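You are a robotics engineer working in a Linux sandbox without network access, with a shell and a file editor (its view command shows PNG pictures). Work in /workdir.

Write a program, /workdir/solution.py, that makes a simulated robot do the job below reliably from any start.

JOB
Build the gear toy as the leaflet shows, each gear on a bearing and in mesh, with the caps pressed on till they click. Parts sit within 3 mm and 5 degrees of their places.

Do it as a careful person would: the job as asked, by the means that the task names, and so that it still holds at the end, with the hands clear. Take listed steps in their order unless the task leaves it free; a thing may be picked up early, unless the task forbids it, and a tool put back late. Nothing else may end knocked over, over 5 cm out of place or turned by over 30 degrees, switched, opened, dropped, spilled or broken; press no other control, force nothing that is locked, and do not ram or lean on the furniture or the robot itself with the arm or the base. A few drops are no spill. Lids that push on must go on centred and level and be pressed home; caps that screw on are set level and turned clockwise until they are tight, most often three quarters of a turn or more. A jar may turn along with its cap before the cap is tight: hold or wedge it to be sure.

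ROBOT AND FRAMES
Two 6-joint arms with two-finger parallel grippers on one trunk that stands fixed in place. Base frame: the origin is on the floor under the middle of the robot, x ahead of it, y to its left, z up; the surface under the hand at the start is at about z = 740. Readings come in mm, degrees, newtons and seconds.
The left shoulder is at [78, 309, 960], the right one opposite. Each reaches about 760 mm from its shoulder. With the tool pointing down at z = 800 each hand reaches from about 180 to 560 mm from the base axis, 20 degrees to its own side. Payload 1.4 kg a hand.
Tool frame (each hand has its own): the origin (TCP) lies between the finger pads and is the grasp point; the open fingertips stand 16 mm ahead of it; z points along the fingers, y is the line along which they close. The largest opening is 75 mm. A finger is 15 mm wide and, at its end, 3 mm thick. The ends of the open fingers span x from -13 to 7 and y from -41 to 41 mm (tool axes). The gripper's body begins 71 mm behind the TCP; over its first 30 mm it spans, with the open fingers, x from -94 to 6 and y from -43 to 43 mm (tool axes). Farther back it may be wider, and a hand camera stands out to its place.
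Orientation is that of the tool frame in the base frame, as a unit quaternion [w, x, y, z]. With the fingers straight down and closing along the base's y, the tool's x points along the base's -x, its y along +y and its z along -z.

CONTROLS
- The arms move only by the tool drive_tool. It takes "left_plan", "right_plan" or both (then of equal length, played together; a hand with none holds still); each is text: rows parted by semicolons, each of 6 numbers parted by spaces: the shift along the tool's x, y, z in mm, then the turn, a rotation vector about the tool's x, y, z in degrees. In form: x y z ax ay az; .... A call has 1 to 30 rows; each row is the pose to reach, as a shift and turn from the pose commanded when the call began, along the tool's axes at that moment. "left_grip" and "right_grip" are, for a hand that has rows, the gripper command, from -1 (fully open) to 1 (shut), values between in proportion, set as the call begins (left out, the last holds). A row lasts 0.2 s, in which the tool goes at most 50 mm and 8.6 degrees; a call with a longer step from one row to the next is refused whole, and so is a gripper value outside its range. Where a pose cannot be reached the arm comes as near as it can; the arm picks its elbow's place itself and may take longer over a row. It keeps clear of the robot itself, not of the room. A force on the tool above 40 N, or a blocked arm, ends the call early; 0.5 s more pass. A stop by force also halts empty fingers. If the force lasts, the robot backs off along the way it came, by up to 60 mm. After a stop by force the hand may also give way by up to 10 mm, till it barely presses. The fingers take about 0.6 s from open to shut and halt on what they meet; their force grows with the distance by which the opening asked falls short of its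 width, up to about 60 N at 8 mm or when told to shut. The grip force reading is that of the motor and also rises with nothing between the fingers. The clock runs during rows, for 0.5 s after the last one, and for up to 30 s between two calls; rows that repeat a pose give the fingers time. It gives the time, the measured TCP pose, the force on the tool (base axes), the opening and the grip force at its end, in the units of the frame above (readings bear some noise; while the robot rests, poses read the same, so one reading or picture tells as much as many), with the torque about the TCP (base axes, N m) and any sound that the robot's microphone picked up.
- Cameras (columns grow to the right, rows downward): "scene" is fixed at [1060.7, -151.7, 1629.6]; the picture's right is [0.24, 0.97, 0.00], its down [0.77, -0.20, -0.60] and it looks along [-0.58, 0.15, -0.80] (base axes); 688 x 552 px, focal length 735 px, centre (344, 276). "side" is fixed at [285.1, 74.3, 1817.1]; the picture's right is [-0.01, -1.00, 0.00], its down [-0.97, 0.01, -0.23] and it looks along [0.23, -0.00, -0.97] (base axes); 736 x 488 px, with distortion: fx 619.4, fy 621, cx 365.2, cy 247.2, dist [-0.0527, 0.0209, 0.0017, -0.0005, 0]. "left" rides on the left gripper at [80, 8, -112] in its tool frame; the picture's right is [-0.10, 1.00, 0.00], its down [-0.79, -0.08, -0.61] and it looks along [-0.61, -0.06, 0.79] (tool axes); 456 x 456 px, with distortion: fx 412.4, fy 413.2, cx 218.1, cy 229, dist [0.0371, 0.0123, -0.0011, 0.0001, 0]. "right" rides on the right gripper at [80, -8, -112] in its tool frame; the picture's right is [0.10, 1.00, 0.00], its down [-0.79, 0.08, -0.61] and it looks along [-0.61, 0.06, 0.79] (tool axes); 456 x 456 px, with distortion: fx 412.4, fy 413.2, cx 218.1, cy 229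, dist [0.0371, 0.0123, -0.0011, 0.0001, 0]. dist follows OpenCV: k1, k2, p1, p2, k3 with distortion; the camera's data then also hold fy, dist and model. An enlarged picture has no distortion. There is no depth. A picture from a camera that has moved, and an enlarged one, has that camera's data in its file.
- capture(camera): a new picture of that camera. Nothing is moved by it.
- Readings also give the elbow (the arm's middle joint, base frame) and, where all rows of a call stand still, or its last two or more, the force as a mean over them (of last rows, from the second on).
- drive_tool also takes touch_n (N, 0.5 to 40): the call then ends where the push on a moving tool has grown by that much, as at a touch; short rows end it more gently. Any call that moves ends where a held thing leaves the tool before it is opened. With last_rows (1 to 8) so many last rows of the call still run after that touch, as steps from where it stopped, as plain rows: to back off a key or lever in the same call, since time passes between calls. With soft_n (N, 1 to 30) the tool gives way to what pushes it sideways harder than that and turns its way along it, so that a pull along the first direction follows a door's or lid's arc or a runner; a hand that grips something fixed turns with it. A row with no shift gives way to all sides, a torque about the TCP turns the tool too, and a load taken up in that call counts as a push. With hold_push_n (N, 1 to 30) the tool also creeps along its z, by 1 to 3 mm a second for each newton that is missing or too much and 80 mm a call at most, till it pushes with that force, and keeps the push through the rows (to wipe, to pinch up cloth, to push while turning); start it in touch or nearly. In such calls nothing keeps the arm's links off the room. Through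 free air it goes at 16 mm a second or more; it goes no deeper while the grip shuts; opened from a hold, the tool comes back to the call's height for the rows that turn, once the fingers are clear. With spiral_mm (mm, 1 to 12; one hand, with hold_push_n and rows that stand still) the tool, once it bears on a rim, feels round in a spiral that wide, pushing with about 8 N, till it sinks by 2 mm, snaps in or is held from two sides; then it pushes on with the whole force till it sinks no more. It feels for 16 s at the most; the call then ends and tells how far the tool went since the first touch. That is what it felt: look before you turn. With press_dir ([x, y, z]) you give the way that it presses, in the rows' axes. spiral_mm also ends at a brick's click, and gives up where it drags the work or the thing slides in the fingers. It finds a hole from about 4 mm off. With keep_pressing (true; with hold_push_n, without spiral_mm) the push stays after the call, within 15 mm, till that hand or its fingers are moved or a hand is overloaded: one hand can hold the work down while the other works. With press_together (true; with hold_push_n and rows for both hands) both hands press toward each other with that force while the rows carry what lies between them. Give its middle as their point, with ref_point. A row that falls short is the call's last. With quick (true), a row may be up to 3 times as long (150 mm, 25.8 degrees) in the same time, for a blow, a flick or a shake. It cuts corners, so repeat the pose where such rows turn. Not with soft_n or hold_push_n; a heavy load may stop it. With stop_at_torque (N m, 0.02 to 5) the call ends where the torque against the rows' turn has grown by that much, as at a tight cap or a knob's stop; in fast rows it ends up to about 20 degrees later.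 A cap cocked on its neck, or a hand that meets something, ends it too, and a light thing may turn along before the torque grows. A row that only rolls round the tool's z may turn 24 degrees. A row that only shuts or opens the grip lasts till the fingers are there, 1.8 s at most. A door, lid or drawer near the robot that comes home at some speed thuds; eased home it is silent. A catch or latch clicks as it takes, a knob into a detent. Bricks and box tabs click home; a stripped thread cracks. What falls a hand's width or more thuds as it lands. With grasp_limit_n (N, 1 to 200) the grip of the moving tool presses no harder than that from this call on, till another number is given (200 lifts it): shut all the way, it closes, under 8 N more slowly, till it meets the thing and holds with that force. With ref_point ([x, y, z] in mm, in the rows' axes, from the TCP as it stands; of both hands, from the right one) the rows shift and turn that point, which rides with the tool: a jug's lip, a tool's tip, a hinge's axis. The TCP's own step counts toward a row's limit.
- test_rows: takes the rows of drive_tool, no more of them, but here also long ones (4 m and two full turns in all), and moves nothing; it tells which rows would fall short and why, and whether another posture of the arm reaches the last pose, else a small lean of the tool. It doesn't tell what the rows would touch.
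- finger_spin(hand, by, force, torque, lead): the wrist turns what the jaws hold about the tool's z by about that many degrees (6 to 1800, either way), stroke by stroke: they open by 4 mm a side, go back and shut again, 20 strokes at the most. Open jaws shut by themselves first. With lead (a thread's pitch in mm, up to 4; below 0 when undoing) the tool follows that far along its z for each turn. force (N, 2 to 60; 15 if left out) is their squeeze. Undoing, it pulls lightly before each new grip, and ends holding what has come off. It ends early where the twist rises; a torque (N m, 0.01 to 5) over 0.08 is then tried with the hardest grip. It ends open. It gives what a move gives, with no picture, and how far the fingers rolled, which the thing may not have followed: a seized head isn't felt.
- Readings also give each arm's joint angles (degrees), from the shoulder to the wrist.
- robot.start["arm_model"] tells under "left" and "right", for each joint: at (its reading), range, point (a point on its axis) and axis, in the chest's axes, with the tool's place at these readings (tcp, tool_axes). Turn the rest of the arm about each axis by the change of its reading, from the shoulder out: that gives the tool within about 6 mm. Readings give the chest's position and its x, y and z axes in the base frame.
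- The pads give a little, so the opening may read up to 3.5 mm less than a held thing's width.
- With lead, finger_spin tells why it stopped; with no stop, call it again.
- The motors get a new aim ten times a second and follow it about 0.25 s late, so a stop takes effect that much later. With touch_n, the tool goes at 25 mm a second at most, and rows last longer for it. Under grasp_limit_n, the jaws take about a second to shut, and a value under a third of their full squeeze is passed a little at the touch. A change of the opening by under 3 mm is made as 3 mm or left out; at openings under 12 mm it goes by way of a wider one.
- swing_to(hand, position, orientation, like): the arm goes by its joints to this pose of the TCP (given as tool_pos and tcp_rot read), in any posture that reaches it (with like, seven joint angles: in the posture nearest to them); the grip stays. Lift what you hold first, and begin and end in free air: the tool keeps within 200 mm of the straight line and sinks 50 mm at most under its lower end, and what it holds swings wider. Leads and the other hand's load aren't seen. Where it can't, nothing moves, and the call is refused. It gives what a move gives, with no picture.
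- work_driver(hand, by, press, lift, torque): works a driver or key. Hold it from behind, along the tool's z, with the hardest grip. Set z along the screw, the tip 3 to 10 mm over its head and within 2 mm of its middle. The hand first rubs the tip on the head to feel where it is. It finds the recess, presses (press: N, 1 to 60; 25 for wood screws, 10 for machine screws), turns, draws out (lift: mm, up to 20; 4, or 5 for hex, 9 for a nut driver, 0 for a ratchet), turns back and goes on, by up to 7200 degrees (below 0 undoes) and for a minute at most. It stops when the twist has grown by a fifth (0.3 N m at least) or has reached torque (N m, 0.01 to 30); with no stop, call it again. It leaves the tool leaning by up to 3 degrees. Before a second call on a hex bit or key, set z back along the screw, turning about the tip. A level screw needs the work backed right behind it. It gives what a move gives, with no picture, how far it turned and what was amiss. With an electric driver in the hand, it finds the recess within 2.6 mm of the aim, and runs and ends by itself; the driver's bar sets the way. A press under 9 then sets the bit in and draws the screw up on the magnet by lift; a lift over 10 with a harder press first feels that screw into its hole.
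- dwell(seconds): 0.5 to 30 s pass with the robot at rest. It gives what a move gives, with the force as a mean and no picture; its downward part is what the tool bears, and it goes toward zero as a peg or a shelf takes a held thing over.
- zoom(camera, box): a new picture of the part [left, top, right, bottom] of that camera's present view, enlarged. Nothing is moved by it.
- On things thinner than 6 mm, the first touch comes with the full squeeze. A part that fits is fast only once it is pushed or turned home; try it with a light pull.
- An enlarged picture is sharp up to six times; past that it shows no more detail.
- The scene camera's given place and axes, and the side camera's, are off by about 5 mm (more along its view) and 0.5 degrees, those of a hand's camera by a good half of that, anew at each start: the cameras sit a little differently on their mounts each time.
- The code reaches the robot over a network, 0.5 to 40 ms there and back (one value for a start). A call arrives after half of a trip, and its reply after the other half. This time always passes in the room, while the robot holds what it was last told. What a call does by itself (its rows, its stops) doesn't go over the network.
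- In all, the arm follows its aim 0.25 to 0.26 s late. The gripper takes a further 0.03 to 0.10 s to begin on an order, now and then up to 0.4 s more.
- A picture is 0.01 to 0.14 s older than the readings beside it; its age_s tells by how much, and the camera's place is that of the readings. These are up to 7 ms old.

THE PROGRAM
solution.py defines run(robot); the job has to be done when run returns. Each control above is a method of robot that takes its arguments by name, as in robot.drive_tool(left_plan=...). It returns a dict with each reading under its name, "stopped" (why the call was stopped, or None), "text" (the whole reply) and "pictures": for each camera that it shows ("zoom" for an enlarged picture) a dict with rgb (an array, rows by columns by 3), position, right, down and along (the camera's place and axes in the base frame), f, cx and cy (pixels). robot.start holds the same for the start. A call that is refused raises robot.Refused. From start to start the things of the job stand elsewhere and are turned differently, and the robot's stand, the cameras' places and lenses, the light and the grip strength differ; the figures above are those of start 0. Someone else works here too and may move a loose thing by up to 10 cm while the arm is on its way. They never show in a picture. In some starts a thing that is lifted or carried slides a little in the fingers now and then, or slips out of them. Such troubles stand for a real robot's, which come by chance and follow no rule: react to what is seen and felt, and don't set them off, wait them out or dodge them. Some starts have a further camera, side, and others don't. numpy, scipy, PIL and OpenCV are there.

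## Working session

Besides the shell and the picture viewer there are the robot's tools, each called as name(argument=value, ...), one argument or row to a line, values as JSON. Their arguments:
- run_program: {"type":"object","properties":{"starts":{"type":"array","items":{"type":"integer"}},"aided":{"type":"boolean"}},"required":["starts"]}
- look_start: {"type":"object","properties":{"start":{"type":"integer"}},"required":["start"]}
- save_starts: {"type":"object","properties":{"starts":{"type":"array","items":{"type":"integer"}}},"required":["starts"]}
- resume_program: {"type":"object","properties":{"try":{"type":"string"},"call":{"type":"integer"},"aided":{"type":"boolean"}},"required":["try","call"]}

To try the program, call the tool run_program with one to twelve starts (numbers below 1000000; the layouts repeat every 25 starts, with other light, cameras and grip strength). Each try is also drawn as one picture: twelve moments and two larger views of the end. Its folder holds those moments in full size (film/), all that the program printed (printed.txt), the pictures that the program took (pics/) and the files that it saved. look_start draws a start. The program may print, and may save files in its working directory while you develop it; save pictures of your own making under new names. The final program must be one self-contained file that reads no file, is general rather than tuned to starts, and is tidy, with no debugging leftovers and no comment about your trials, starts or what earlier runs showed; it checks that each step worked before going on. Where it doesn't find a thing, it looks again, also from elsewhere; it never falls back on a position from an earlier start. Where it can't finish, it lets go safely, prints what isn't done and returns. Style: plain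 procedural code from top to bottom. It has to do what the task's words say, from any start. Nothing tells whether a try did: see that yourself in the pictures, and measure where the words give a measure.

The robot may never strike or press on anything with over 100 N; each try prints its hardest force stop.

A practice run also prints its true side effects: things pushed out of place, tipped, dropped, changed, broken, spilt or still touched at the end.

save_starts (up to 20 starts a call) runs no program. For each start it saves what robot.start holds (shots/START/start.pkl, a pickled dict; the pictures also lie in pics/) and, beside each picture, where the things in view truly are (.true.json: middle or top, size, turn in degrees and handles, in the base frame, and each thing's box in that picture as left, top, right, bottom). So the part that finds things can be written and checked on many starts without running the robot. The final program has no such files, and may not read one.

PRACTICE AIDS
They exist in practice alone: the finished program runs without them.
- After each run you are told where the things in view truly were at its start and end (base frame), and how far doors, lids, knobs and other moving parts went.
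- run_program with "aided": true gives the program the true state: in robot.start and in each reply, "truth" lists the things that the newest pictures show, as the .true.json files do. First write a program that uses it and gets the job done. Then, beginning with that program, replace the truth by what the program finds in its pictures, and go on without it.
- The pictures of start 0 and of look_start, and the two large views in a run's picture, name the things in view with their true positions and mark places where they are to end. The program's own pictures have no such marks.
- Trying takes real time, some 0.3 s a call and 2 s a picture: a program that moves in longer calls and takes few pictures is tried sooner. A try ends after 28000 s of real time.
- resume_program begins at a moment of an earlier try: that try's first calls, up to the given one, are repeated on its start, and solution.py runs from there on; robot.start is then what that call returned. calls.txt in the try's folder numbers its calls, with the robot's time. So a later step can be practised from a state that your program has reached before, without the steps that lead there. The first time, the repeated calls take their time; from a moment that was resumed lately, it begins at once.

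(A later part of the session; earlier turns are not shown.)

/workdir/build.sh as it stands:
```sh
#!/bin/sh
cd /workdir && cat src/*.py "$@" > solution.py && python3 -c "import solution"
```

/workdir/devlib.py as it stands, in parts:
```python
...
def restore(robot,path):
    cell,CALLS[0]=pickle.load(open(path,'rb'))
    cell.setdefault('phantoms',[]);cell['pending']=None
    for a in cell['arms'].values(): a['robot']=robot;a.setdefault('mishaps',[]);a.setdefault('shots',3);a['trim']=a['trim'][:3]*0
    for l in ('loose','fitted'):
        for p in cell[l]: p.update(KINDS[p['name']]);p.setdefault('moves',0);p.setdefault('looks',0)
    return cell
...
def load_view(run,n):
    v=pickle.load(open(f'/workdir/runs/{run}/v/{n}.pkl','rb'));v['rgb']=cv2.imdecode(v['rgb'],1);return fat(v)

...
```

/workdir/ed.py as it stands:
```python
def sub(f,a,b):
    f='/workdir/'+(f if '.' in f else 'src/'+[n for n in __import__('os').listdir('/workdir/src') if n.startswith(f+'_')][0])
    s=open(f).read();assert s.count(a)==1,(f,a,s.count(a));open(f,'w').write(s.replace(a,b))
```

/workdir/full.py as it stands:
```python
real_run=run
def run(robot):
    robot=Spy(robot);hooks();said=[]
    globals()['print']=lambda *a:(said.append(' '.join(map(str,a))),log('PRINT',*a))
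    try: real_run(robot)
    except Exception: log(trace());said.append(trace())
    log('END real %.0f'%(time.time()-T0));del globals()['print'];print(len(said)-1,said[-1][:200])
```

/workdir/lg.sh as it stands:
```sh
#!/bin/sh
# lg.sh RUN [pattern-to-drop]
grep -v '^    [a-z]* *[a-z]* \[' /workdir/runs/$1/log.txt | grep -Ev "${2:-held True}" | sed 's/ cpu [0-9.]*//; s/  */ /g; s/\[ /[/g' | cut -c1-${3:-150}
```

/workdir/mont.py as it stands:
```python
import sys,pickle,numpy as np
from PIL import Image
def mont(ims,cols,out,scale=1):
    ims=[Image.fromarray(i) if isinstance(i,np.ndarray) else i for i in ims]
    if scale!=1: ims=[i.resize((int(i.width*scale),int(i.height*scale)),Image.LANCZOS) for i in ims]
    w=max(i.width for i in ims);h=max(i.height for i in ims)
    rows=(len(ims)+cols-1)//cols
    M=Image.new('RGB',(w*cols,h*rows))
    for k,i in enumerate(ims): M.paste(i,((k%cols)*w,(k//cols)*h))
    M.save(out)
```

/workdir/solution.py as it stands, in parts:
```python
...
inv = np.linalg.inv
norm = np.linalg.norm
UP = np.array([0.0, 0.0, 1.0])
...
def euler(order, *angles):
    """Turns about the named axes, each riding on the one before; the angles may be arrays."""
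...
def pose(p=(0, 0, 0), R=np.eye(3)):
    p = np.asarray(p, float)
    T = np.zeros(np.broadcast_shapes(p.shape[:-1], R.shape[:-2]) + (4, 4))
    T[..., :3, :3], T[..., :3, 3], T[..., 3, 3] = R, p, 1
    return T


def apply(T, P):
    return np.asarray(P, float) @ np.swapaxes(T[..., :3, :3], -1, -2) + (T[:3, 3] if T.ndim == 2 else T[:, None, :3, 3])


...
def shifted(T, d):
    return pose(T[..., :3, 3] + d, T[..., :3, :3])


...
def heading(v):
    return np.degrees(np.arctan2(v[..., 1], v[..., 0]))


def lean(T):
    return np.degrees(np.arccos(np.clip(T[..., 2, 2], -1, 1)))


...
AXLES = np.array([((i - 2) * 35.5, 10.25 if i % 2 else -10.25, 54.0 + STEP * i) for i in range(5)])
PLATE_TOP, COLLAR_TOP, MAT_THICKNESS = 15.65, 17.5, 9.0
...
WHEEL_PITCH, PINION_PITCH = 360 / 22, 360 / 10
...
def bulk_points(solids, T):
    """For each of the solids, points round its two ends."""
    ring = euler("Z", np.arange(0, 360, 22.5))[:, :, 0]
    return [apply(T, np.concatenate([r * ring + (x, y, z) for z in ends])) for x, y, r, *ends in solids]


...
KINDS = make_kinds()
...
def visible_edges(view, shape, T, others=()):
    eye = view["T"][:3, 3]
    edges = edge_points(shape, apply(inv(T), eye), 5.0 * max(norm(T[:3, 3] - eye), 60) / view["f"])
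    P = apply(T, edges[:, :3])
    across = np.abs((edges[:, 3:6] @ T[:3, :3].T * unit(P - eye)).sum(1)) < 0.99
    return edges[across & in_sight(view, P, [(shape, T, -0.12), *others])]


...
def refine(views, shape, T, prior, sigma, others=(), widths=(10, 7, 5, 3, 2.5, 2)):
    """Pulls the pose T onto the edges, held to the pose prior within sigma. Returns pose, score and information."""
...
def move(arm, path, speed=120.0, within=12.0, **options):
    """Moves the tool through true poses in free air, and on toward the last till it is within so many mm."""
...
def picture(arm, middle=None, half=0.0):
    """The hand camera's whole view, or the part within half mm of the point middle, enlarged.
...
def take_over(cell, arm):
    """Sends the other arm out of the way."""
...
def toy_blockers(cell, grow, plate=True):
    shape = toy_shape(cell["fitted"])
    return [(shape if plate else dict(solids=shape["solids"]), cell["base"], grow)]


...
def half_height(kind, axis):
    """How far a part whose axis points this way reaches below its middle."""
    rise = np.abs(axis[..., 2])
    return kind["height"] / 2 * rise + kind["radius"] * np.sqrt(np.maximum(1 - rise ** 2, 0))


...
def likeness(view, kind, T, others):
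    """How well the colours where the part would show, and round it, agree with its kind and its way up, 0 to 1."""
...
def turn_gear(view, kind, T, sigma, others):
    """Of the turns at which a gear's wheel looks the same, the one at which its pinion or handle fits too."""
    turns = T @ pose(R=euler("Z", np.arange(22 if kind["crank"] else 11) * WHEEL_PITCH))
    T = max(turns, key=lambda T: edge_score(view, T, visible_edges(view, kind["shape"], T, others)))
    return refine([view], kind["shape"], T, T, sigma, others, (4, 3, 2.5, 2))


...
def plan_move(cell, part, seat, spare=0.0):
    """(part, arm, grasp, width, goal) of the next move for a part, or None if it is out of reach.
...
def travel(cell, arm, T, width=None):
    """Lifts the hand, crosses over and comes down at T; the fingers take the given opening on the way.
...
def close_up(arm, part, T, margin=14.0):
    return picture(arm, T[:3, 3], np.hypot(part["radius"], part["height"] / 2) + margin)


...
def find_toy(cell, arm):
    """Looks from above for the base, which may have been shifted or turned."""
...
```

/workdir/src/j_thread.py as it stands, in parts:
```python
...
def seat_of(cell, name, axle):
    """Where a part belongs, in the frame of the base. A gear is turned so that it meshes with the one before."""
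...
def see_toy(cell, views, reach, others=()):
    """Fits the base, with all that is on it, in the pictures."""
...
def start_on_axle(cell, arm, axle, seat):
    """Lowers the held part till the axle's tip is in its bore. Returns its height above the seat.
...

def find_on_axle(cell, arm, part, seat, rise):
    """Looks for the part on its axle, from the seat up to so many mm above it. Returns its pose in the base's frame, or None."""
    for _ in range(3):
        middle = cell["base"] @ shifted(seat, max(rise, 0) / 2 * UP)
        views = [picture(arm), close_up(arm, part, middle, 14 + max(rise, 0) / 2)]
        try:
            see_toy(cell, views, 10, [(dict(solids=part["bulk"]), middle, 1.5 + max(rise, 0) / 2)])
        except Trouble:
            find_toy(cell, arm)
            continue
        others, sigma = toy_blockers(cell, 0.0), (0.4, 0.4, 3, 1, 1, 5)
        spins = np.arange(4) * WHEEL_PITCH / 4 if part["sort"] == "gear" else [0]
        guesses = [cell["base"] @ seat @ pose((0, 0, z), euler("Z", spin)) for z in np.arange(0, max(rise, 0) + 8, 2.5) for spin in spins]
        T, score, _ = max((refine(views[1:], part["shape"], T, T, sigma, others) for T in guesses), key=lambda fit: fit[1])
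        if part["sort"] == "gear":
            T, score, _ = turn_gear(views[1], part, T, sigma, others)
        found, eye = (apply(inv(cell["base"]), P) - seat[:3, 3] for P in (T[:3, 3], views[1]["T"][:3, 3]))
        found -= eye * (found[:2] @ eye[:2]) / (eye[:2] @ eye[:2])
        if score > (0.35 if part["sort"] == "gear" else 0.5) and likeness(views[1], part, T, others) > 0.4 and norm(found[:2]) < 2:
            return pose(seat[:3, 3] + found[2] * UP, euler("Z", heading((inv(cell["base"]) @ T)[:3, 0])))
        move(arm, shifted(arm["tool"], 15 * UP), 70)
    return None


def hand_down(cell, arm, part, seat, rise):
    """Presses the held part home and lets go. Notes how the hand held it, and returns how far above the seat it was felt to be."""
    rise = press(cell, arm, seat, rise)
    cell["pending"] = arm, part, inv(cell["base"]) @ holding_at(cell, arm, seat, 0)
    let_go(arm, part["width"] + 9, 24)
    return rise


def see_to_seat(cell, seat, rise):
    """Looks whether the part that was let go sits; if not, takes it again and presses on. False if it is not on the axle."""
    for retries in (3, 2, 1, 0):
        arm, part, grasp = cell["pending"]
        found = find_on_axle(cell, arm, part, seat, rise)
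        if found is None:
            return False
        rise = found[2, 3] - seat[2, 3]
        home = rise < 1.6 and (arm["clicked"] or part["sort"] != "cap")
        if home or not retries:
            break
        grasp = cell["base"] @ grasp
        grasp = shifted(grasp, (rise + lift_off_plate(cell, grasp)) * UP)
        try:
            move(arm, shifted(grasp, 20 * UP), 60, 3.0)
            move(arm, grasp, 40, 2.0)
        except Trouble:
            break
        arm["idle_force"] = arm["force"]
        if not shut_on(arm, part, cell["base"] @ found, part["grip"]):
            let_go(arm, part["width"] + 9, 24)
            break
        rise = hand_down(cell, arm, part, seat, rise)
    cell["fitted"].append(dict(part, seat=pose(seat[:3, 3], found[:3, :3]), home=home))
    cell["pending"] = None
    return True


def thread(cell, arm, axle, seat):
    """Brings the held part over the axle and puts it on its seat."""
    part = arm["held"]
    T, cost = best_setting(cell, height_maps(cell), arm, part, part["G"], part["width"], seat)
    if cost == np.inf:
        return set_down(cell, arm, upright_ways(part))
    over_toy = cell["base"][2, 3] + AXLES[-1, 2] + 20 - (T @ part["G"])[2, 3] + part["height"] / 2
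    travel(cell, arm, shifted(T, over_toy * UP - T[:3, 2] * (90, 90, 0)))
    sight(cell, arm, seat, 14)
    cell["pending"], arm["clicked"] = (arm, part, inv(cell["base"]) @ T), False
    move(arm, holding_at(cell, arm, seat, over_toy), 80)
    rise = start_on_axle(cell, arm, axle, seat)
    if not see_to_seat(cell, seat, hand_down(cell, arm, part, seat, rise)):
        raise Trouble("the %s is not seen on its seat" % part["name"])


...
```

run_program(
  starts=[2,3,6,14],
)

```text
start 2: the program ran to its end; ended at 1082 s after 927 calls; force stops 0; side effects: none; picture: runs/041_start2/film.png
truly, at the start (base frame, mm): gear toy base middle [540.0, 0.0, 798.0], turned -90.0 degrees; skate bearing middle [550.0, -160.0, 760.0], turned -90.0 degrees; double gear middle [647.0, 149.0, 762.0], turned 5.0 degrees; axle spacer middle [620.0, -182.0, 754.0], turned 1.0 degrees; skate bearing middle [538.0, -205.0, 760.0], turned -90.0 degrees; double gear middle [492.0, 177.0, 762.0], turned 37.0 degrees; axle spacer middle [642.0, 0.0, 760.0], turned -135.0 degrees; skate bearing middle [550.0, -250.0, 760.0], turned -90.0 degrees; double gear middle [533.0, 287.0, 762.0], turned 74.0 degrees; axle spacer middle [651.0, -242.0, 765.0], turned 99.0 degrees; skate bearing middle [538.0, -295.0, 760.0], turned -90.0 degrees; double gear middle [632.0, 364.0, 762.0], turned -43.0 degrees; axle spacer middle [508.0, -349.0, 771.0], turned 20.0 degrees; skate bearing middle [550.0, -340.0, 760.0], turned -90.0 degrees; crank gear middle [427.0, 381.0, 766.0], turned 63.0 degrees; axle cap middle [475.0, -155.0, 756.0], turned 129.0 degrees
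truly, at the end (base frame, mm): gear toy base middle [470.0, -6.0, 798.0], turned -89.0 degrees; skate bearing middle [459.0, 65.0, 770.0], turned -49.0 degrees; double gear middle [647.0, 149.0, 762.0], turned 5.0 degrees; axle spacer middle [480.0, 29.0, 772.0], turned -50.0 degrees; skate bearing middle [455.0, 12.0, 768.0], turned -31.0 degrees; double gear middle [492.0, 177.0, 762.0], turned 37.0 degrees; axle spacer middle [460.0, -6.0, 778.0], turned -120.0 degrees; skate bearing middle [480.0, 30.0, 781.0], turned -76.0 degrees; double gear middle [533.0, 287.0, 762.0], turned 74.0 degrees; axle spacer middle [481.0, -41.0, 783.0], turned 150.0 degrees; skate bearing middle [460.0, -6.0, 792.0], turned -79.0 degrees; double gear middle [632.0, 364.0, 762.0], turned -43.0 degrees; axle spacer middle [461.0, -77.0, 789.0], turned 77.0 degrees; skate bearing middle [481.0, -41.0, 803.0], turned -50.0 degrees; crank gear middle [427.0, 382.0, 766.0], turned 63.0 degrees; axle cap middle [475.0, -155.0, 756.0], turned 129.0 degrees
22 Not done: bearing on axle 5

start 3: the program ran to its end; ended at 893 s after 766 calls; force stops 0; side effects: none; picture: runs/041_start3/film.png
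truly, at the start (base frame, mm): gear toy base middle [540.0, 50.0, 798.0], turned -90.0 degrees; skate bearing middle [550.0, -110.0, 760.0], turned -90.0 degrees; double gear middle [615.0, 230.0, 762.0], turned -90.0 degrees; axle spacer middle [613.0, 129.0, 754.0], turned -115.0 degrees; skate bearing middle [538.0, -155.0, 760.0], turned -90.0 degrees; double gear middle [333.0, 233.0, 753.0], turned -54.0 degrees; axle spacer middle [624.0, -129.0, 760.0], turned -156.0 degrees; skate bearing middle [550.0, -200.0, 760.0], turned -90.0 degrees; double gear middle [520.0, 303.0, 762.0], turned -51.0 degrees; axle spacer middle [493.0, -223.0, 765.0], turned -25.0 degrees; skate bearing middle [538.0, -245.0, 760.0], turned -90.0 degrees; double gear middle [641.0, 349.0, 762.0], turned -46.0 degrees; axle spacer middle [592.0, -234.0, 771.0], turned -49.0 degrees; skate bearing middle [550.0, -290.0, 760.0], turned -90.0 degrees; crank gear middle [398.0, 349.0, 768.0], turned 10.0 degrees; axle cap middle [340.0, -131.0, 747.0], turned 152.0 degrees
truly, at the end (base frame, mm): gear toy base middle [470.0, 10.0, 798.0], turned -87.0 degrees; skate bearing middle [456.0, 81.0, 770.0], turned -64.0 degrees; double gear middle [615.0, 230.0, 762.0], turned -90.0 degrees; axle spacer middle [478.0, 46.0, 772.0], turned -143.0 degrees; skate bearing middle [478.0, 46.0, 781.0], turned -28.0 degrees; double gear middle [333.0, 233.0, 753.0], turned -54.0 degrees; axle spacer middle [459.0, 9.0, 778.0], turned -134.0 degrees; skate bearing middle [459.0, 10.0, 792.0], turned -94.0 degrees; double gear middle [520.0, 303.0, 762.0], turned -51.0 degrees; axle spacer middle [482.0, -25.0, 783.0], turned 12.0 degrees; skate bearing middle [463.0, -61.0, 814.0], turned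 145.0 degrees; double gear middle [641.0, 349.0, 762.0], turned -46.0 degrees; axle spacer middle [463.0, -61.0, 789.0], turned -15.0 degrees; skate bearing middle [482.0, -25.0, 803.0], turned -43.0 degrees; crank gear middle [398.0, 349.0, 768.0], turned 10.0 degrees; axle cap middle [340.0, -131.0, 747.0], turned 152.0 degrees
6 The gear toy is built.

start 6: the program ran to its end; ended at 3063 s after 3285 calls; force stops 0; side effects: none; picture: runs/041_start6/film.png
truly, at the start (base frame, mm): gear toy base middle [540.0, 0.0, 798.0], turned -90.0 degrees; skate bearing middle [550.0, -160.0, 760.0], turned -90.0 degrees; double gear middle [657.0, 169.0, 762.0], turned 97.0 degrees; axle spacer middle [638.0, 23.0, 754.0], turned 152.0 degrees; skate bearing middle [538.0, -205.0, 760.0], turned -90.0 degrees; double gear middle [451.0, 192.0, 762.0], turned 122.0 degrees; axle spacer middle [669.0, -92.0, 760.0], turned 171.0 degrees; skate bearing middle [550.0, -250.0, 760.0], turned -90.0 degrees; double gear middle [631.0, 250.0, 762.0], turned -96.0 degrees; axle spacer middle [510.0, -346.0, 765.0], turned 163.0 degrees; skate bearing middle [538.0, -295.0, 760.0], turned -90.0 degrees; double gear middle [535.0, 352.0, 762.0], turned 88.0 degrees; axle spacer middle [590.0, -326.0, 771.0], turned 135.0 degrees; skate bearing middle [550.0, -340.0, 760.0], turned -90.0 degrees; crank gear middle [451.0, 367.0, 768.0], turned -111.0 degrees; axle cap middle [431.0, -172.0, 756.0], turned 32.0 degrees
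truly, at the end (base frame, mm): gear toy base middle [482.0, -7.0, 798.0], turned -84.0 degrees; skate bearing middle [496.0, -41.0, 804.0], turned -47.0 degrees; double gear middle [657.0, 169.0, 762.0], turned 97.0 degrees; axle spacer middle [488.0, 30.0, 772.0], turned 120.0 degrees; skate bearing middle [464.0, 63.0, 771.0], turned -99.0 degrees; double gear middle [451.0, 192.0, 762.0], turned 122.0 degrees; axle spacer middle [472.0, -7.0, 778.0], turned -124.0 degrees; skate bearing middle [488.0, 30.0, 781.0], turned -63.0 degrees; double gear middle [631.0, 250.0, 762.0], turned -96.0 degrees; axle spacer middle [496.0, -41.0, 784.0], turned -173.0 degrees; skate bearing middle [472.0, -8.0, 792.0], turned -61.0 degrees; double gear middle [535.0, 352.0, 762.0], turned 88.0 degrees; axle spacer middle [479.0, -78.0, 789.0], turned -167.0 degrees; skate bearing middle [472.0, -8.0, 799.0], turned -17.0 degrees; crank gear middle [451.0, 367.0, 768.0], turned -111.0 degrees; axle cap middle [431.0, -172.0, 756.0], turned 32.0 degrees
23 Not done: bearing on axle 3, bearing on axle 5

start 14: the program ran to its end; ended at 1992 s after 1690 calls; force stops 0; side effects: none; picture: runs/041_start14/film.png
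truly, at the start (base frame, mm): gear toy base middle [540.0, 0.0, 798.0], turned -90.0 degrees; skate bearing middle [550.0, -160.0, 760.0], turned -90.0 degrees; double gear middle [659.0, 145.0, 762.0], turned -110.0 degrees; axle spacer middle [640.0, 82.0, 754.0], turned -74.0 degrees; skate bearing middle [538.0, -205.0, 760.0], turned -90.0 degrees; double gear middle [376.0, 158.0, 759.0], turned -28.0 degrees; axle spacer middle [510.0, -159.0, 760.0], turned 0.0 degrees; skate bearing middle [550.0, -250.0, 760.0], turned -90.0 degrees; double gear middle [540.0, 240.0, 762.0], turned -16.0 degrees; axle spacer middle [688.0, -279.0, 765.0], turned 29.0 degrees; skate bearing middle [538.0, -295.0, 760.0], turned -90.0 degrees; double gear middle [607.0, 351.0, 762.0], turned -154.0 degrees; axle spacer middle [670.0, -379.0, 762.0], turned 149.0 degrees; skate bearing middle [550.0, -340.0, 760.0], turned -90.0 degrees; crank gear middle [414.0, 293.0, 768.0], turned -111.0 degrees; axle cap middle [327.0, -154.0, 747.0], turned 100.0 degrees
truly, at the end (base frame, mm): gear toy base middle [478.0, -4.0, 798.0], turned -81.0 degrees; skate bearing middle [550.0, -160.0, 760.0], turned -90.0 degrees; double gear middle [659.0, 145.0, 762.0], turned -110.0 degrees; axle spacer middle [483.0, 33.0, 772.0], turned -79.0 degrees; skate bearing middle [538.0, -205.0, 760.0], turned -90.0 degrees; double gear middle [376.0, 158.0, 759.0], turned -28.0 degrees; axle spacer middle [468.0, -5.0, 778.0], turned 33.0 degrees; skate bearing middle [550.0, -250.0, 760.0], turned -90.0 degrees; double gear middle [540.0, 240.0, 762.0], turned -16.0 degrees; axle spacer middle [494.0, -37.0, 783.0], turned 123.0 degrees; skate bearing middle [538.0, -295.0, 760.0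], turned -90.0 degrees; double gear middle [607.0, 351.0, 762.0], turned -154.0 degrees; axle spacer middle [479.0, -75.0, 789.0], turned 163.0 degrees; skate bearing middle [550.0, -340.0, 760.0], turned -90.0 degrees; crank gear middle [414.0, 293.0, 768.0], turned -111.0 degrees; axle cap middle [327.0, -154.0, 747.0], turned 100.0 degrees
16 Not done: blue spacer on axle 5, bearing on axle 1, bearing on axle 2, bearing on axle 3, bearing on axle 4, bearing on axle 5
```

```bash
cd /workdir; for s in 2 3 6 14; do echo == $s; grep -E 'DROP|SEAT|TROUBLE|SURVEY|PLAN' runs/041_start$s/log.txt | grep -v 'induced' | sed 's/ cpu [0-9.]*//; s/  */ /g; s/\[ /[/g; s/^\[\([0-9]*\) [0-9]*s \(p[0-9]*\)\]/\1 \2/; s/ base .*//; s/ at [a-z_]* >.*//; s/ spin [^ ]*//; s/\(right\|left\) \[[^]]*\]//' | cut -c1-110 | head -${N:-62} > /tmp/o$s.txt; done; cat /tmp/o14.txt | head -50
```

```text
== 2
== 3
== 6
== 14
110 p52 SURVEY missing [] 
140 p56 PLAN orange spacer [635.9 83.9 754.9] lean 1 m 0.86  yaw -23 pitch 35 goal seat
177 p68 SEAT orange spacer rise 0.42 felt 1.1 sc 0.70 0.86
177 p68 PLAN yellow spacer [501. -165.1 760.4] lean 1 m 0.89  yaw 15 pitch 20 goal seat
182 p69 PLAN yellow spacer [507.3 -157.8 760.4] lean 0 m 0.89  yaw 0 pitch 20 goal seat
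218 p79 SEAT yellow spacer rise -0.06 felt 0.49 sc 0.71 0.86
218 p79 PLAN green spacer [679.5 -280.5 765.9] lean 1 m 0.80  yaw 0 pitch 40 goal (0, 180)
237 p82 PLAN green spacer [318.7 -0.4 756.9] lean 0 m 0.88  yaw 53 pitch 20 goal seat
255 p86 DROP high green spacer at [34.7 10.3 135.7]
319 p107 SURVEY missing ['green spacer'] 
323 p109 SEAT green spacer rise -0.72 felt 69.5 sc 0.87 0.88
323 p109 PLAN blue spacer [664.1 -379.5 762.5] lean 1 m 0.93  yaw -7 pitch 35 goal seat
337 p113 DROP high blue spacer at [71.9 -10.5 139.4]
398 p134 SURVEY missing ['blue spacer'] 
410 p140 NOSEAT blue spacer 80.5 sc 0.69 0.39
461 p164 SURVEY missing ['blue spacer'] 
461 p164 TROUBLE no blue spacer is to be found at advance
506 p187 SURVEY missing ['blue spacer'] 
516 p193 NOSEAT blue spacer 80.5 sc 0.67 0.87
559 p216 SURVEY missing ['blue spacer'] 
559 p216 TROUBLE no blue spacer is to be found at advance
606 p238 SURVEY missing ['blue spacer'] 
616 p244 NOSEAT blue spacer 80.5 sc 0.67 0.77
659 p265 SURVEY missing ['blue spacer'] 
659 p265 TROUBLE no blue spacer is to be found at advance
703 p286 SURVEY missing ['blue spacer'] 
713 p292 NOSEAT blue spacer 80.5 sc 0.69 0.81
754 p313 SURVEY missing ['blue spacer'] 
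754 p313 TROUBLE no blue spacer is to be found at advance
798 p334 SURVEY missing ['blue spacer'] 
808 p340 NOSEAT blue spacer 80.5 sc 0.67 0.37
851 p361 SURVEY missing ['blue spacer'] 
851 p361 TROUBLE no blue spacer is to be found at advance
895 p382 SURVEY missing ['blue spacer'] 
905 p388 NOSEAT blue spacer 80.5 sc 0.68 0.38
949 p410 SURVEY missing ['blue spacer'] 
949 p410 TROUBLE no blue spacer is to be found at advance
995 p432 SURVEY missing ['blue spacer'] 
1005 p438 NOSEAT blue spacer 80.5 sc 0.68 0.42
1049 p461 SURVEY missing ['blue spacer'] 
1049 p461 TROUBLE no blue spacer is to be found at advance
1098 p485 SURVEY missing ['blue spacer'] 
1108 p491 NOSEAT blue spacer 80.5 sc 0.70 0.42
1150 p512 SURVEY missing ['blue spacer'] 
1150 p512 TROUBLE no blue spacer is to be found at advance
1195 p533 SURVEY missing ['blue spacer'] 
1205 p539 NOSEAT blue spacer 80.5 sc 0.73 0.41
1250 p560 SURVEY missing ['blue spacer'] 
1250 p560 TROUBLE no blue spacer is to be found at advance
1297 p583 SURVEY missing ['blue spacer'] 
```

```bash
cd /workdir && cat show.py; python3 show.py 041_start14 135 136 138 140 189 191; head -62 /tmp/o2.txt | cut -c1-100 | grep -v 'PLAN.*goal seat'; grep -v 'PLAN.*goal seat' /tmp/o3.txt
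```

```text
import sys
from solution import *
from mont import mont
run=sys.argv[1];ims=[]
for n in sys.argv[2:]:
    im=load_view(run,n)['rgb'];im=cv2.resize(im,(400,400),interpolation=cv2.INTER_AREA);cv2.putText(im,n,(4,16),0,.6,(255,0,255),2);ims.append(im)
mont(ims,min(4,len(ims)),'m1.png')
107 p48 SURVEY missing [] 
154 p56 DROP hover orange spacer at [-14.6 -24.5 120.3]
166 p59 SURVEY missing [] 
205 p71 SEAT orange spacer rise 0.12 felt 0.37 sc 0.70 0.84
205 p71 PLAN yellow spacer [633.7 -0.6 760.9] lean 0 m 0.90  yaw -30 pitch 45 goal (0, 180)
262 p86 SEAT yellow spacer rise 0.38 felt 0.27 sc 0.77 0.89
262 p86 PLAN green spacer [643.3 -244.8 766.4] lean 1 m 0.92  yaw 7 pitch 35 goal (0, 180)
303 p97 DROP on green spacer at [35.5 10.8 95.5]
353 p115 SURVEY missing ['green spacer'] 
357 p117 SEAT green spacer rise 0.0 felt 69.5 sc 0.81 0.92
371 p121 DROP high blue spacer at [71.9 -10.3 139.4]
423 p140 SURVEY missing ['blue spacer'] 
427 p142 TROUBLE the
431 p145 SEAT blue spacer rise -0.43 felt 80.5 sc 0.78 0.96
441 p147 TROUBLE the right arm did not get where it was sent (stopped in row 4 (right hand): the hel
449 p150 SURVEY missing [] 
471 p158 DROP on bearing at [-70.6 -10.8 53.2]
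545 p191 SURVEY missing ['bearing'] 
549 p193 SEAT bearing rise 34.26 felt 36.5 sc 0.76 0.92
566 p195 SEAT bearing rise 0.17 felt -1.3 sc 0.82 0.84
580 p199 DROP hover bearing at [-19.2 -13.6 123.1]
594 p203 SURVEY missing [] 
639 p217 SEAT bearing rise 0.09 felt -1.71 sc 0.79 0.92
656 p221 DROP high bearing at [-0.2 -10. 122.8]
738 p266 SURVEY missing ['bearing'] 
743 p268 SEAT bearing rise 28.39 felt 36.5 sc 0.79 0.88
759 p270 SEAT bearing rise 0.27 felt -1.13 sc 0.79 0.90
793 p280 SEAT bearing rise 0.24 felt -2.36 sc 0.82 0.88
800 p283 SURVEY missing [] 
800 p283 TROUBLE the bearing is out of reach at advance
806 p284 SURVEY missing [] 
810 p287 SURVEY missing [] 
810 p287 TROUBLE the bearing is out of reach at advance
816 p288 SURVEY missing [] 
820 p291 SURVEY missing [] 
820 p291 TROUBLE the bearing is out of reach at advance
826 p292 SURVEY missing [] 
831 p295 SURVEY missing [] 
831 p295 TROUBLE the bearing is out of reach at advance
837 p296 SURVEY missing [] 
841 p299 SURVEY missing [] 
841 p299 TROUBLE the bearing is out of reach at advance
847 p300 SURVEY missing [] 
851 p303 SURVEY missing [] 
851 p303 TROUBLE the bearing is out of reach at advance
856 p304 SURVEY missing [] 
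860 p307 SURVEY missing [] 
860 p307 TROUBLE the bearing is out of reach at advance
865 p308 SURVEY missing [] 
869 p311 SURVEY missing [] 
869 p311 TROUBLE the bearing is out of reach at advance
110 p51 SURVEY missing [] 
175 p67 SEAT orange spacer rise 0.24 felt 0.34 sc 0.67 0.85
210 p77 SEAT yellow spacer rise -0.18 felt -0.15 sc 0.76 0.87
227 p81 DROP high green spacer at [35.9 10.8 134.9]
263 p94 SURVEY missing [] 
266 p96 SEAT green spacer rise 0.58 felt 69.5 sc 0.80 0.93
280 p100 DROP high blue spacer at [72.3 -10.8 140. ]
333 p120 SURVEY missing ['blue spacer'] 
337 p122 SEAT blue spacer rise 0.36 felt 80.5 sc 0.81 0.92
372 p132 SEAT bearing rise 0.14 felt -4.47 sc 0.82 0.88
420 p152 DROP on bearing at [-34.9 10.2 64.3]
495 p190 SURVEY missing ['bearing'] 
499 p192 SEAT bearing rise 33.3 felt 36.5 sc 0.88 0.88
516 p194 SEAT bearing rise 0.17 felt -2.51 sc 0.82 0.88
533 p198 DROP high bearing at [0.9 -10.3 124.4]
610 p238 SURVEY missing ['bearing'] 
614 p240 SEAT bearing rise 33.11 felt 36.5 sc 0.77 0.88
631 p242 SEAT bearing rise 0.14 felt -6.34 sc 0.78 0.91
647 p246 DROP hover bearing at [41. -14.6 120.9]
662 p252 SURVEY missing [] 
699 p262 SEAT bearing rise 0.17 felt -5.98 sc 0.81 0.84
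706 p267 SURVEY missing [] 
706 p267 TROUBLE the bearing is out of reach at advance
711 p268 SURVEY missing [] 
711 p268 PLAN bearing [449.2 -33.1 769.3] lean 0 m 0.70  yaw -23 pitch 50 goal (0, 180)
763 p281 SEAT bearing rise 0.16 felt -3.18 sc 0.78 0.93
```

View /workdir/m1.png

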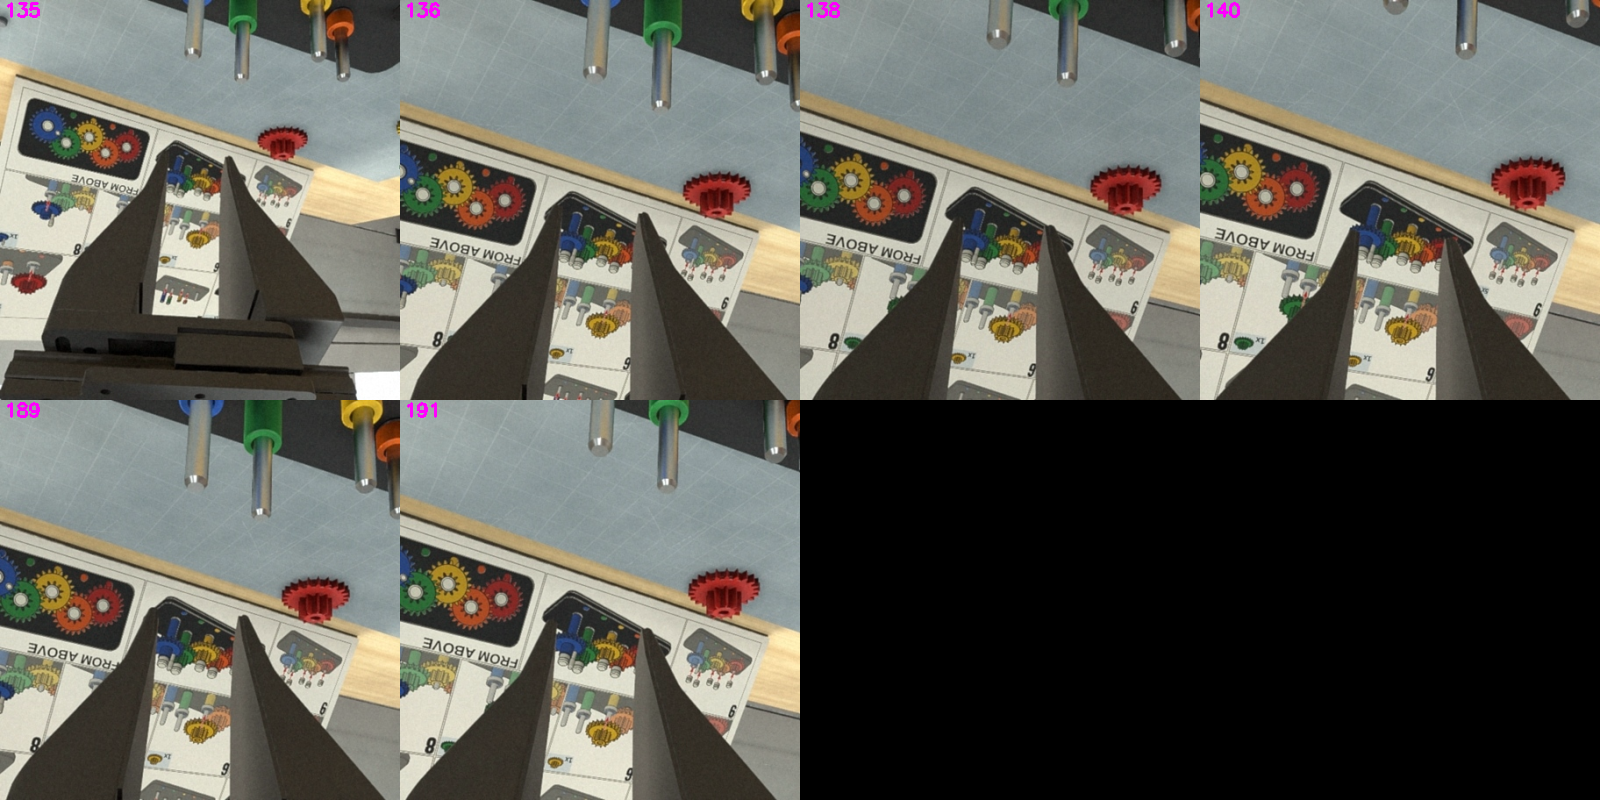

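```bash
cd /workdir && grep -v 'PLAN' /tmp/o6.txt | cut -c1-100 | head -40;  ./lg.sh 041_start6 'identify|CHECK|PRINT' 130 | awk '/DROP.*bearing/{n++} n>=1' | grep -A16 -m2 'DROP' | cut -c1-120 | tail -40
```

```text
117 p54 SURVEY missing [] 
211 p73 SEAT orange spacer rise -0.04 felt 0.13 sc 0.74 0.88
272 p91 DROP on yellow spacer at [-0.4 -10.2 79. ]
336 p113 SURVEY missing ['yellow spacer'] 
340 p115 SEAT yellow spacer rise 0.1 felt 58.5 sc 0.84 0.99
358 p119 DROP high green spacer at [34.1 9.8 137. ]
418 p141 SURVEY missing ['green spacer'] 
422 p143 SEAT green spacer rise -0.11 felt 69.5 sc 0.83 0.89
435 p147 DROP hover blue spacer at [81.8 -39.6 138.5]
446 p150 SURVEY missing [] 
516 p166 SEAT blue spacer rise 0.15 felt -1.49 sc 0.80 0.84
534 p171 DROP hover bearing at [-49.8 -40.7 118.3]
547 p175 SURVEY missing [] 
593 p191 SEAT bearing rise 0.94 felt -0.51 sc 0.82 0.85
632 p203 SEAT bearing rise 0.0 felt -1.63 sc 0.76 0.93
650 p207 DROP high bearing at [-1.1 -11.1 121.9]
739 p257 SURVEY missing ['bearing'] 
751 p263 NOSEAT bearing 36.5 sc 0.75 1.00
837 p305 TROUBLE the bearing does not go onto its axle
933 p357 SURVEY missing ['bearing'] 
1003 p383 NOSEAT bearing 1.07 sc 0.80 0.41
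1003 p383 TROUBLE the bearing is not seen on its seat
1094 p435 SURVEY missing ['bearing'] 
1098 p437 SEAT bearing rise 9.56 felt 36.5 sc 0.82 0.99
1112 p439 SEAT bearing rise 8.48 felt 1.11 sc 0.81 0.90
1126 p441 SEAT bearing rise 7.7 felt 0.06 sc 0.81 0.91
1140 p443 SEAT bearing rise 7.3 felt -0.54 sc 0.80 0.90
1162 p449 DROP over bearing at [34.7 9.8 94.6]
1256 p503 SURVEY missing ['bearing'] 
1261 p505 SEAT bearing rise 33.32 felt 36.5 sc 0.63 1.00
1278 p507 SEAT bearing rise 0.38 felt -2.52 sc 0.75 0.89
1356 p559 SURVEY missing ['bearing'] 
1356 p559 TROUBLE no bearing is to be found at advance
1430 p611 SURVEY missing ['bearing'] 
1501 p661 SURVEY missing ['bearing'] 
1501 p661 TROUBLE no bearing is to be found at advance
1576 p713 SURVEY missing ['bearing'] 
1645 p761 SURVEY missing ['bearing'] 
1645 p761 TROUBLE no bearing is to be found at advance
1722 p815 SURVEY missing ['bearing'] 
[534 654s p171] DROP hover bearing at [-49.8 -40.7 118.3]
[535 656s p171] TEXT ['heard: thud']
[537 658s p171] TROUBLE induced drop at advance > thread > sight > maybe_drop
[542 664s p172] TOY [480.3 -4.2 749.3] -83.89 sc 0.26 0.86
[547 671s p175] SURVEY missing [] 
[547 671s p175] PLAN bearing [538.3 -204.1 760.8] lean 0 m 0.87 right [535.3 -207. 774.3] yaw 45 pitch 25 goal seat
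[551 680s p176] look 0.9 from plan [0. 4.7 -4.2] lean 0 
[557 686s p177] picked True bearing [538.3 -199.4 760.8] lean 0 m 0.90 w 20.1 G [1. -0.3 13.1]
[562 690s p179] sight [22.7 -31.6 98.8] tilt 0 F [3.6 3. 0.3] G [0.9 -0.3 13.2] sc 0.77 0.86
[567 695s p181] sight [-0.3 0.8 42.8] tilt 0 F [1.8 1.4 0.5] G [1. -0.3 13.1] sc 0.80 0.80
[570 696s p183] sight [0.1 0.2 35. ] tilt 0 F [-0.1 0.3 11.4] G [0.9 -0.3 13.2] sc 0.82 0.80
[574 698s p185] sight [-0.7 1.2 41.1] tilt 0 F [1.8 1.6 0.9] G [0.9 -0.3 13.3] sc 0.80 0.79
[579 701s p187] sight [-0.4 0.7 41.1] tilt 0 F [-3.4 -3.2 0.2] G [0.8 -0.3 13.3] sc 0.82 0.79
[582 703s p189] sight [-0.1 0.2 35. ] tilt 0 F [-2.5 -1.7 9.1] G [0.9 -0.3 13.2] sc 0.82 0.80
[589 710s p189] press 34.96 -> -0.51 Fz 14 16 15 14 22 29 2 end [-3.9 -4.3 2. ]
[593 712s p191] SEAT bearing rise 0.94 felt -0.51 spin 0.0 sc 0.82 0.85 base [478.9 -0.3 748.7] -84
[593 712s p191] PLAN bearing [550.9 -248.7 760.8] lean 0 m 0.87 right [546.7 -249.3 774.3] yaw 7 pitch 25 goal seat
--
[650 766s p207] DROP high bearing at [-1.1 -11.1 121.9]
[653 770s p207] TROUBLE induced drop at dvance > thread > start_on_axle > start_on_axle > line_up > maybe_drop
[658 776s p208] TOY [479.1 -3.1 749.3] -83.92 sc 0.29 0.00
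[739 858s p257] SURVEY missing ['bearing'] 
[751 869s p263] NOSEAT bearing 36.5 sc 0.75 1.00
[751 869s p263] PLAN bearing [547.9 -341.8 760.9] lean 1 m 0.87 right [544.5 -341.3 774.3] yaw -7 pitch 20 goal seat
[754 874s p264] look 0.81 from plan [2.6 4.9 -4.3] lean 1 
[760 879s p265] picked True bearing [550.5 -336.9 760.9] lean 1 m 0.87 w 20.5 G [1.2 -0.3 14.3]
[765 884s p267] sight [-5.4 -30.5 81.2] tilt 0 F [3.2 2.1 0.8] G [1.2 -0.3 14.3] sc 0.74 0.84
[770 888s p269] sight [1. 1.1 41.3] tilt 0 F [-0.2 -1.4 2.7] G [1.3 -0.3 14.1] sc 0.77 0.86
[774 890s p271] sight [-0.1 1.4 41.3] tilt 0 F [0.5 -0.1 3.3] G [1.4 -0.3 14.1] sc 0.76 0.85
[778 892s p273] sight [0.7 0.2 41.1] tilt 0 F [-2.2 -2. 3.7] G [1.4 -0.3 14. ] sc 0.77 0.86
[781 894s p275] sight [1.4 0.5 37.3] tilt 1 F [-1.1 -0.3 14.3] G [1.3 -0.3 14.2] sc 0.77 0.86
[785 896s p277] sight [-0. -0.7 37.3] tilt 0 F [-1.1 -1.4 0.8] G [1.2 -0.3 14.3] sc 0.78 0.84
[788 897s p279] sight [-0.1 -0.5 36.2] tilt 1 F [0.7 0.2 13.7] G [1.1 -0.3 14.4] sc 0.79 0.81
[792 900s p281] sight [0.3 -0.4 40.7] tilt 0 F [0.8 -0.2 0.5] G [1.3 -0.3 14.2] sc 0.78 0.86
[795 901s p283] sight [-0.4 -2. 36.1] tilt 0 F [0.3 0.6 13.3] G [1.2 -0.3 14.3] sc 0.80 0.80
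```

```bash
cd /workdir && python3 show.py 041_start6 258 259 261 263
```

```text
(no output)
```

View /workdir/m1.png

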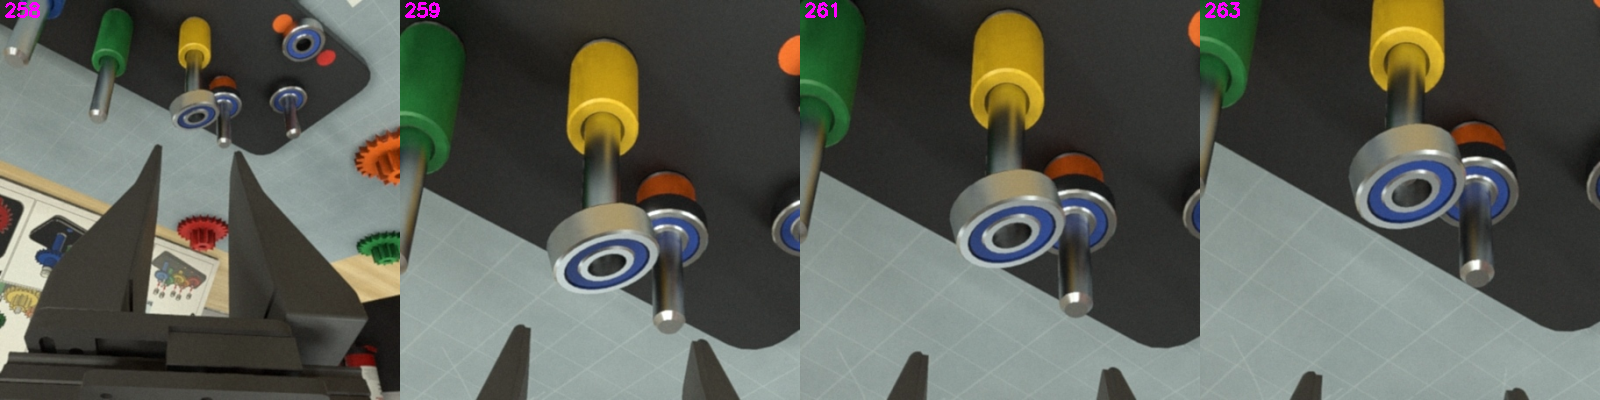

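```bash
cd /workdir && python3 - <<'EOF'
from ed import sub
s=open('src/j_thread.py').read()
i=s.index('def find_on_axle(');j=s.index('def hand_down(')
s=s[:i]+'''def fit_on_axle(cell, view, part, seat, rise):
    """The part's pose in the base's frame if it shows up to so many mm above its seat, or perched askew at that height; else None."""
    shape, others = part["shape"], toy_blockers(cell, 0.0)
    spins = np.arange(4) * WHEEL_PITCH / 4 if part["sort"] == "gear" else [0]
    straight = [(pose((0, 0, z), euler("Z", spin)), (0.4, 0.4, 3, 1, 1, 5)) for z in np.arange(0, rise + 8, 2.5) for spin in spins]
    askew = [(pose((0, 0, rise), euler("ZYZ", way, 14, spin - way)), (2, 2, 3, 6, 6, 5)) for way in range(0, 360, 60) for spin in spins]
    fits = []
    for guess, sigma in straight + askew * (rise > 8):
        T, score, _ = refine([view], shape, cell["base"] @ seat @ guess, cell["base"] @ seat @ guess, sigma, others)
        fits.append((score * min(len(visible_edges(view, shape, T, others)) / 60, 1 - 0.1 * bool(lean(guess))), T, sigma))
    score, T, sigma = max(fits, key=lambda fit: fit[0])
    if part["sort"] == "gear":
        T, score, _ = turn_gear(view, part, T, sigma, others)
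    found, eye = (apply(inv(cell["base"]), P) - seat[:3, 3] for P in (T[:3, 3], view["T"][:3, 3]))
    found -= eye * (found[:2] @ eye[:2]) / (eye[:2] @ eye[:2])
    if score > (0.35 if part["sort"] == "gear" else 0.5) and likeness(view, part, T, others) > 0.4 and norm(found[:2]) < 1.2 + 2 * sigma[0]:
        return pose(seat[:3, 3] + found, (inv(cell["base"]) @ T)[:3, :3])
    return None


def find_on_axle(cell, arm, part, seat, rise):
    """Looks for the part on its axle, from the seat up to so many mm above it. Returns its pose in the base's frame, or None."""
    rise = max(rise, 0)
    for _ in range(3):
        middle = cell["base"] @ shifted(seat, rise / 2 * UP)
        views = [picture(arm), close_up(arm, part, middle, 14 + rise / 2)]
        try:
            see_toy(cell, views, 10, [(dict(solids=part["bulk"]), cell["base"] @ shifted(seat, z * UP), 3.0) for z in np.arange(0, rise + 5, 6)])
        except Trouble:
            find_toy(cell, arm)
            continue
        found = fit_on_axle(cell, views[1], part, seat, rise)
        if found is not None:
            return found
        move(arm, shifted(arm["tool"], 15 * UP), 70)
    return None


'''+s[j:]
open('src/j_thread.py','w').write(s)
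sub('j','def see_to_seat(cell, seat, rise):','def see_to_seat(cell, axle, seat, rise):')
sub('j','''            move(arm, shifted(grasp, 20 * UP), 60, 3.0)
''','''            if norm((grasp - arm["tool"])[:2, 3]) > 15:
                travel(cell, arm, shifted(grasp, 24 * UP))
                continue
            move(arm, shifted(grasp, 20 * UP), 60, 3.0)
''')
sub('j','''        rise = hand_down(cell, arm, part, seat, rise)
    cell["fitted"].append(dict(part, seat=pose(seat[:3, 3], found[:3, :3]), home=home))
    cell["pending"] = None
''','''        rise = hand_down(cell, arm, part, seat, start_on_axle(cell, arm, axle, seat) if lean(found) > 7 else rise)
    cell["fitted"].append(dict(part, seat=pose(seat[:3, 3], euler("Z", heading(found[:3, 0]))), home=home))
    cell["loose"] = [other for other in cell["loose"] if not part["colour"] or other["name"] != part["name"]]
    cell["pending"] = None
''')
sub('j','if not see_to_seat(cell, seat, hand_down','if not see_to_seat(cell, axle, seat, hand_down')
sub('j','''    arm, part, grasp = cell["pending"]
    rise = AXLES[axle, 2] - seat[2, 3] + part["height"] / 2
    take_over(cell, arm)
    travel(cell, arm, shifted(cell["base"] @ grasp, (rise + 24) * UP), part["width"] + 9)
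    return see_to_seat(cell, seat, rise)
''','''    arm, part, _ = cell["pending"]
    take_over(cell, arm)
    find_toy(cell, arm)
    return see_to_seat(cell, axle, seat, AXLES[axle, 2] - seat[2, 3] + part["height"] / 2 - 2)
''')
sub('j','travel(cell, arm, shifted(grasp, 24 * UP))','travel(cell, arm, shifted(grasp, 24 * UP), part["width"] + 9)')
sub('j','for retries in (3, 2, 1, 0):','for retries in range(4, -1, -1):')
EOF
./build.sh devlib.py full.py
cat > t_ax.py <<'EOF'
import sys
from solution import *
cell=restore(None,'runs/041_start6/cp_6.pkl');part=KINDS['bearing'];seat=seat_of(cell,'bearing',2)
for n in (258,260,262):
    views=[load_view('041_start6',n),load_view('041_start6',n+1)];rise=34.5
    see_toy(cell, views, 10, [(dict(solids=part["bulk"]), cell["base"] @ shifted(seat, z * UP), 3.0) for z in np.arange(0, rise + 5, 6)])
    f=fit_on_axle(cell,views[1],part,seat,rise);print(None if f is None else (f[:3,3]-seat[:3,3],lean(f)))
for run in ('039_start101','039_start109','039_start113'):
    for r in [r for r in pickle.load(open(f'runs/{run}/recs.pkl','rb')) if r['kind']=='seat']:
        cell=dict(base=r['base'],fitted=[dict(KINDS[n],seat=s) for n,s in r['fitted']]);v=load_view(run,r['n'][1])
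        old=(inv(r['base'])@r['T'])[2,3]-r['seat'][2,3];out=[]
        for rise in (1,35):
            f=fit_on_axle(cell,v,KINDS[r['name']],r['seat'],rise);out.append(None if f is None else (round(f[2,3]-r['seat'][2,3],1),round(lean(f),1)))
        if any(o is None or abs(o[0]-old)>.4 or o[1]>4 for o in out): print(run,r['name'],round(old,1),out)
EOF
OMP_NUM_THREADS=1 python3 t_ax.py
```

```text
(array([-0.6, -0.4, 34.4]), np.float64(19.423266310669725))
(array([-0.6, -0.4, 34.4]), np.float64(19.481762012509083))
(array([-0.6, -0.4, 34.3]), np.float64(19.338811346152077))
```

```bash
cd /workdir && cat > t_cov.py <<'EOF'
import sys
from solution import *
rng=np.random.default_rng(0)
def sample(cell,name,lying):
    kind=KINDS[name]
    while 1:
        R=euler('ZY',rng.uniform(0,360),90*lying);p=np.r_[rng.uniform(-100,100),rng.uniform(-45,45),PLATE_TOP+half_height(kind,R[:,2])]
        T=pose(p,R);pts=np.concatenate(bulk_points(kind['bulk']+[(0,0,kind['radius'],0,0)],T))
        if norm(pts[:,None,:2]-AXLES[:,:2],axis=2).min()>8 and norm(p[:2]-AXLES[:,:2],axis=1).min()>12: return dict(kind,T=cell['base']@T,merit=.8,moves=0,looks=0)
if __name__=='__main__':
  for cp,name,lying in (('1','yellow spacer',1),('3','blue spacer',1),('6','bearing',0),('14','cap',0),('14','cap',1))[int(sys.argv[1])::2]:
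    cell=restore(None,f'runs/039_start103/cp_{cp}.pkl');cell['loose']=[p for p in cell['loose'] if p['name']!=name];bad=[]
    for k in range(30):
        part=sample(cell,name,lying);c=dict(cell,loose=cell['loose']+[part])
        if not (plan_move(c,part,None,0.) or plan_move(c,part,None,-2.)): bad.append(apply(inv(cell['base']),part['T'][:3,3])[:2].round().astype(int).tolist())
    print(name,lying,len(bad),'of 30',bad,flush=True)
EOF
export OMP_NUM_THREADS=1; (python3 t_cov.py 0 & python3 t_cov.py 1; wait)
```

```text
blue spacer 1 0 of 30 []
yellow spacer 1 0 of 30 []
cap 0 22 of 30 [[-48, -23], [-55, -34], [17, 5], [64, 11], [70, -32], [82, -41], [-17, 30], [-24, -6], [-46, 33], [-37, -29], [62, 15], [-51, -32], [43, -30], [82, 6], [18, -16], [35, -27], [20, 42], [0, 22], [-6, 37], [83, -34], [-1, -30], [1, 26]]
bearing 0 0 of 30 []
cap 1 23 of 30 [[63, 9], [83, -39], [-24, -16], [56, -1], [76, -37], [58, 27], [-17, 4], [70, -32], [-15, 43], [1, 23], [-5, 33], [17, -34], [37, 29], [14, 29], [-12, 8], [45, -20], [73, 6], [80, -37], [-34, -29], [-27, -15], [-67, 35], [11, -25], [-51, 7]]
```

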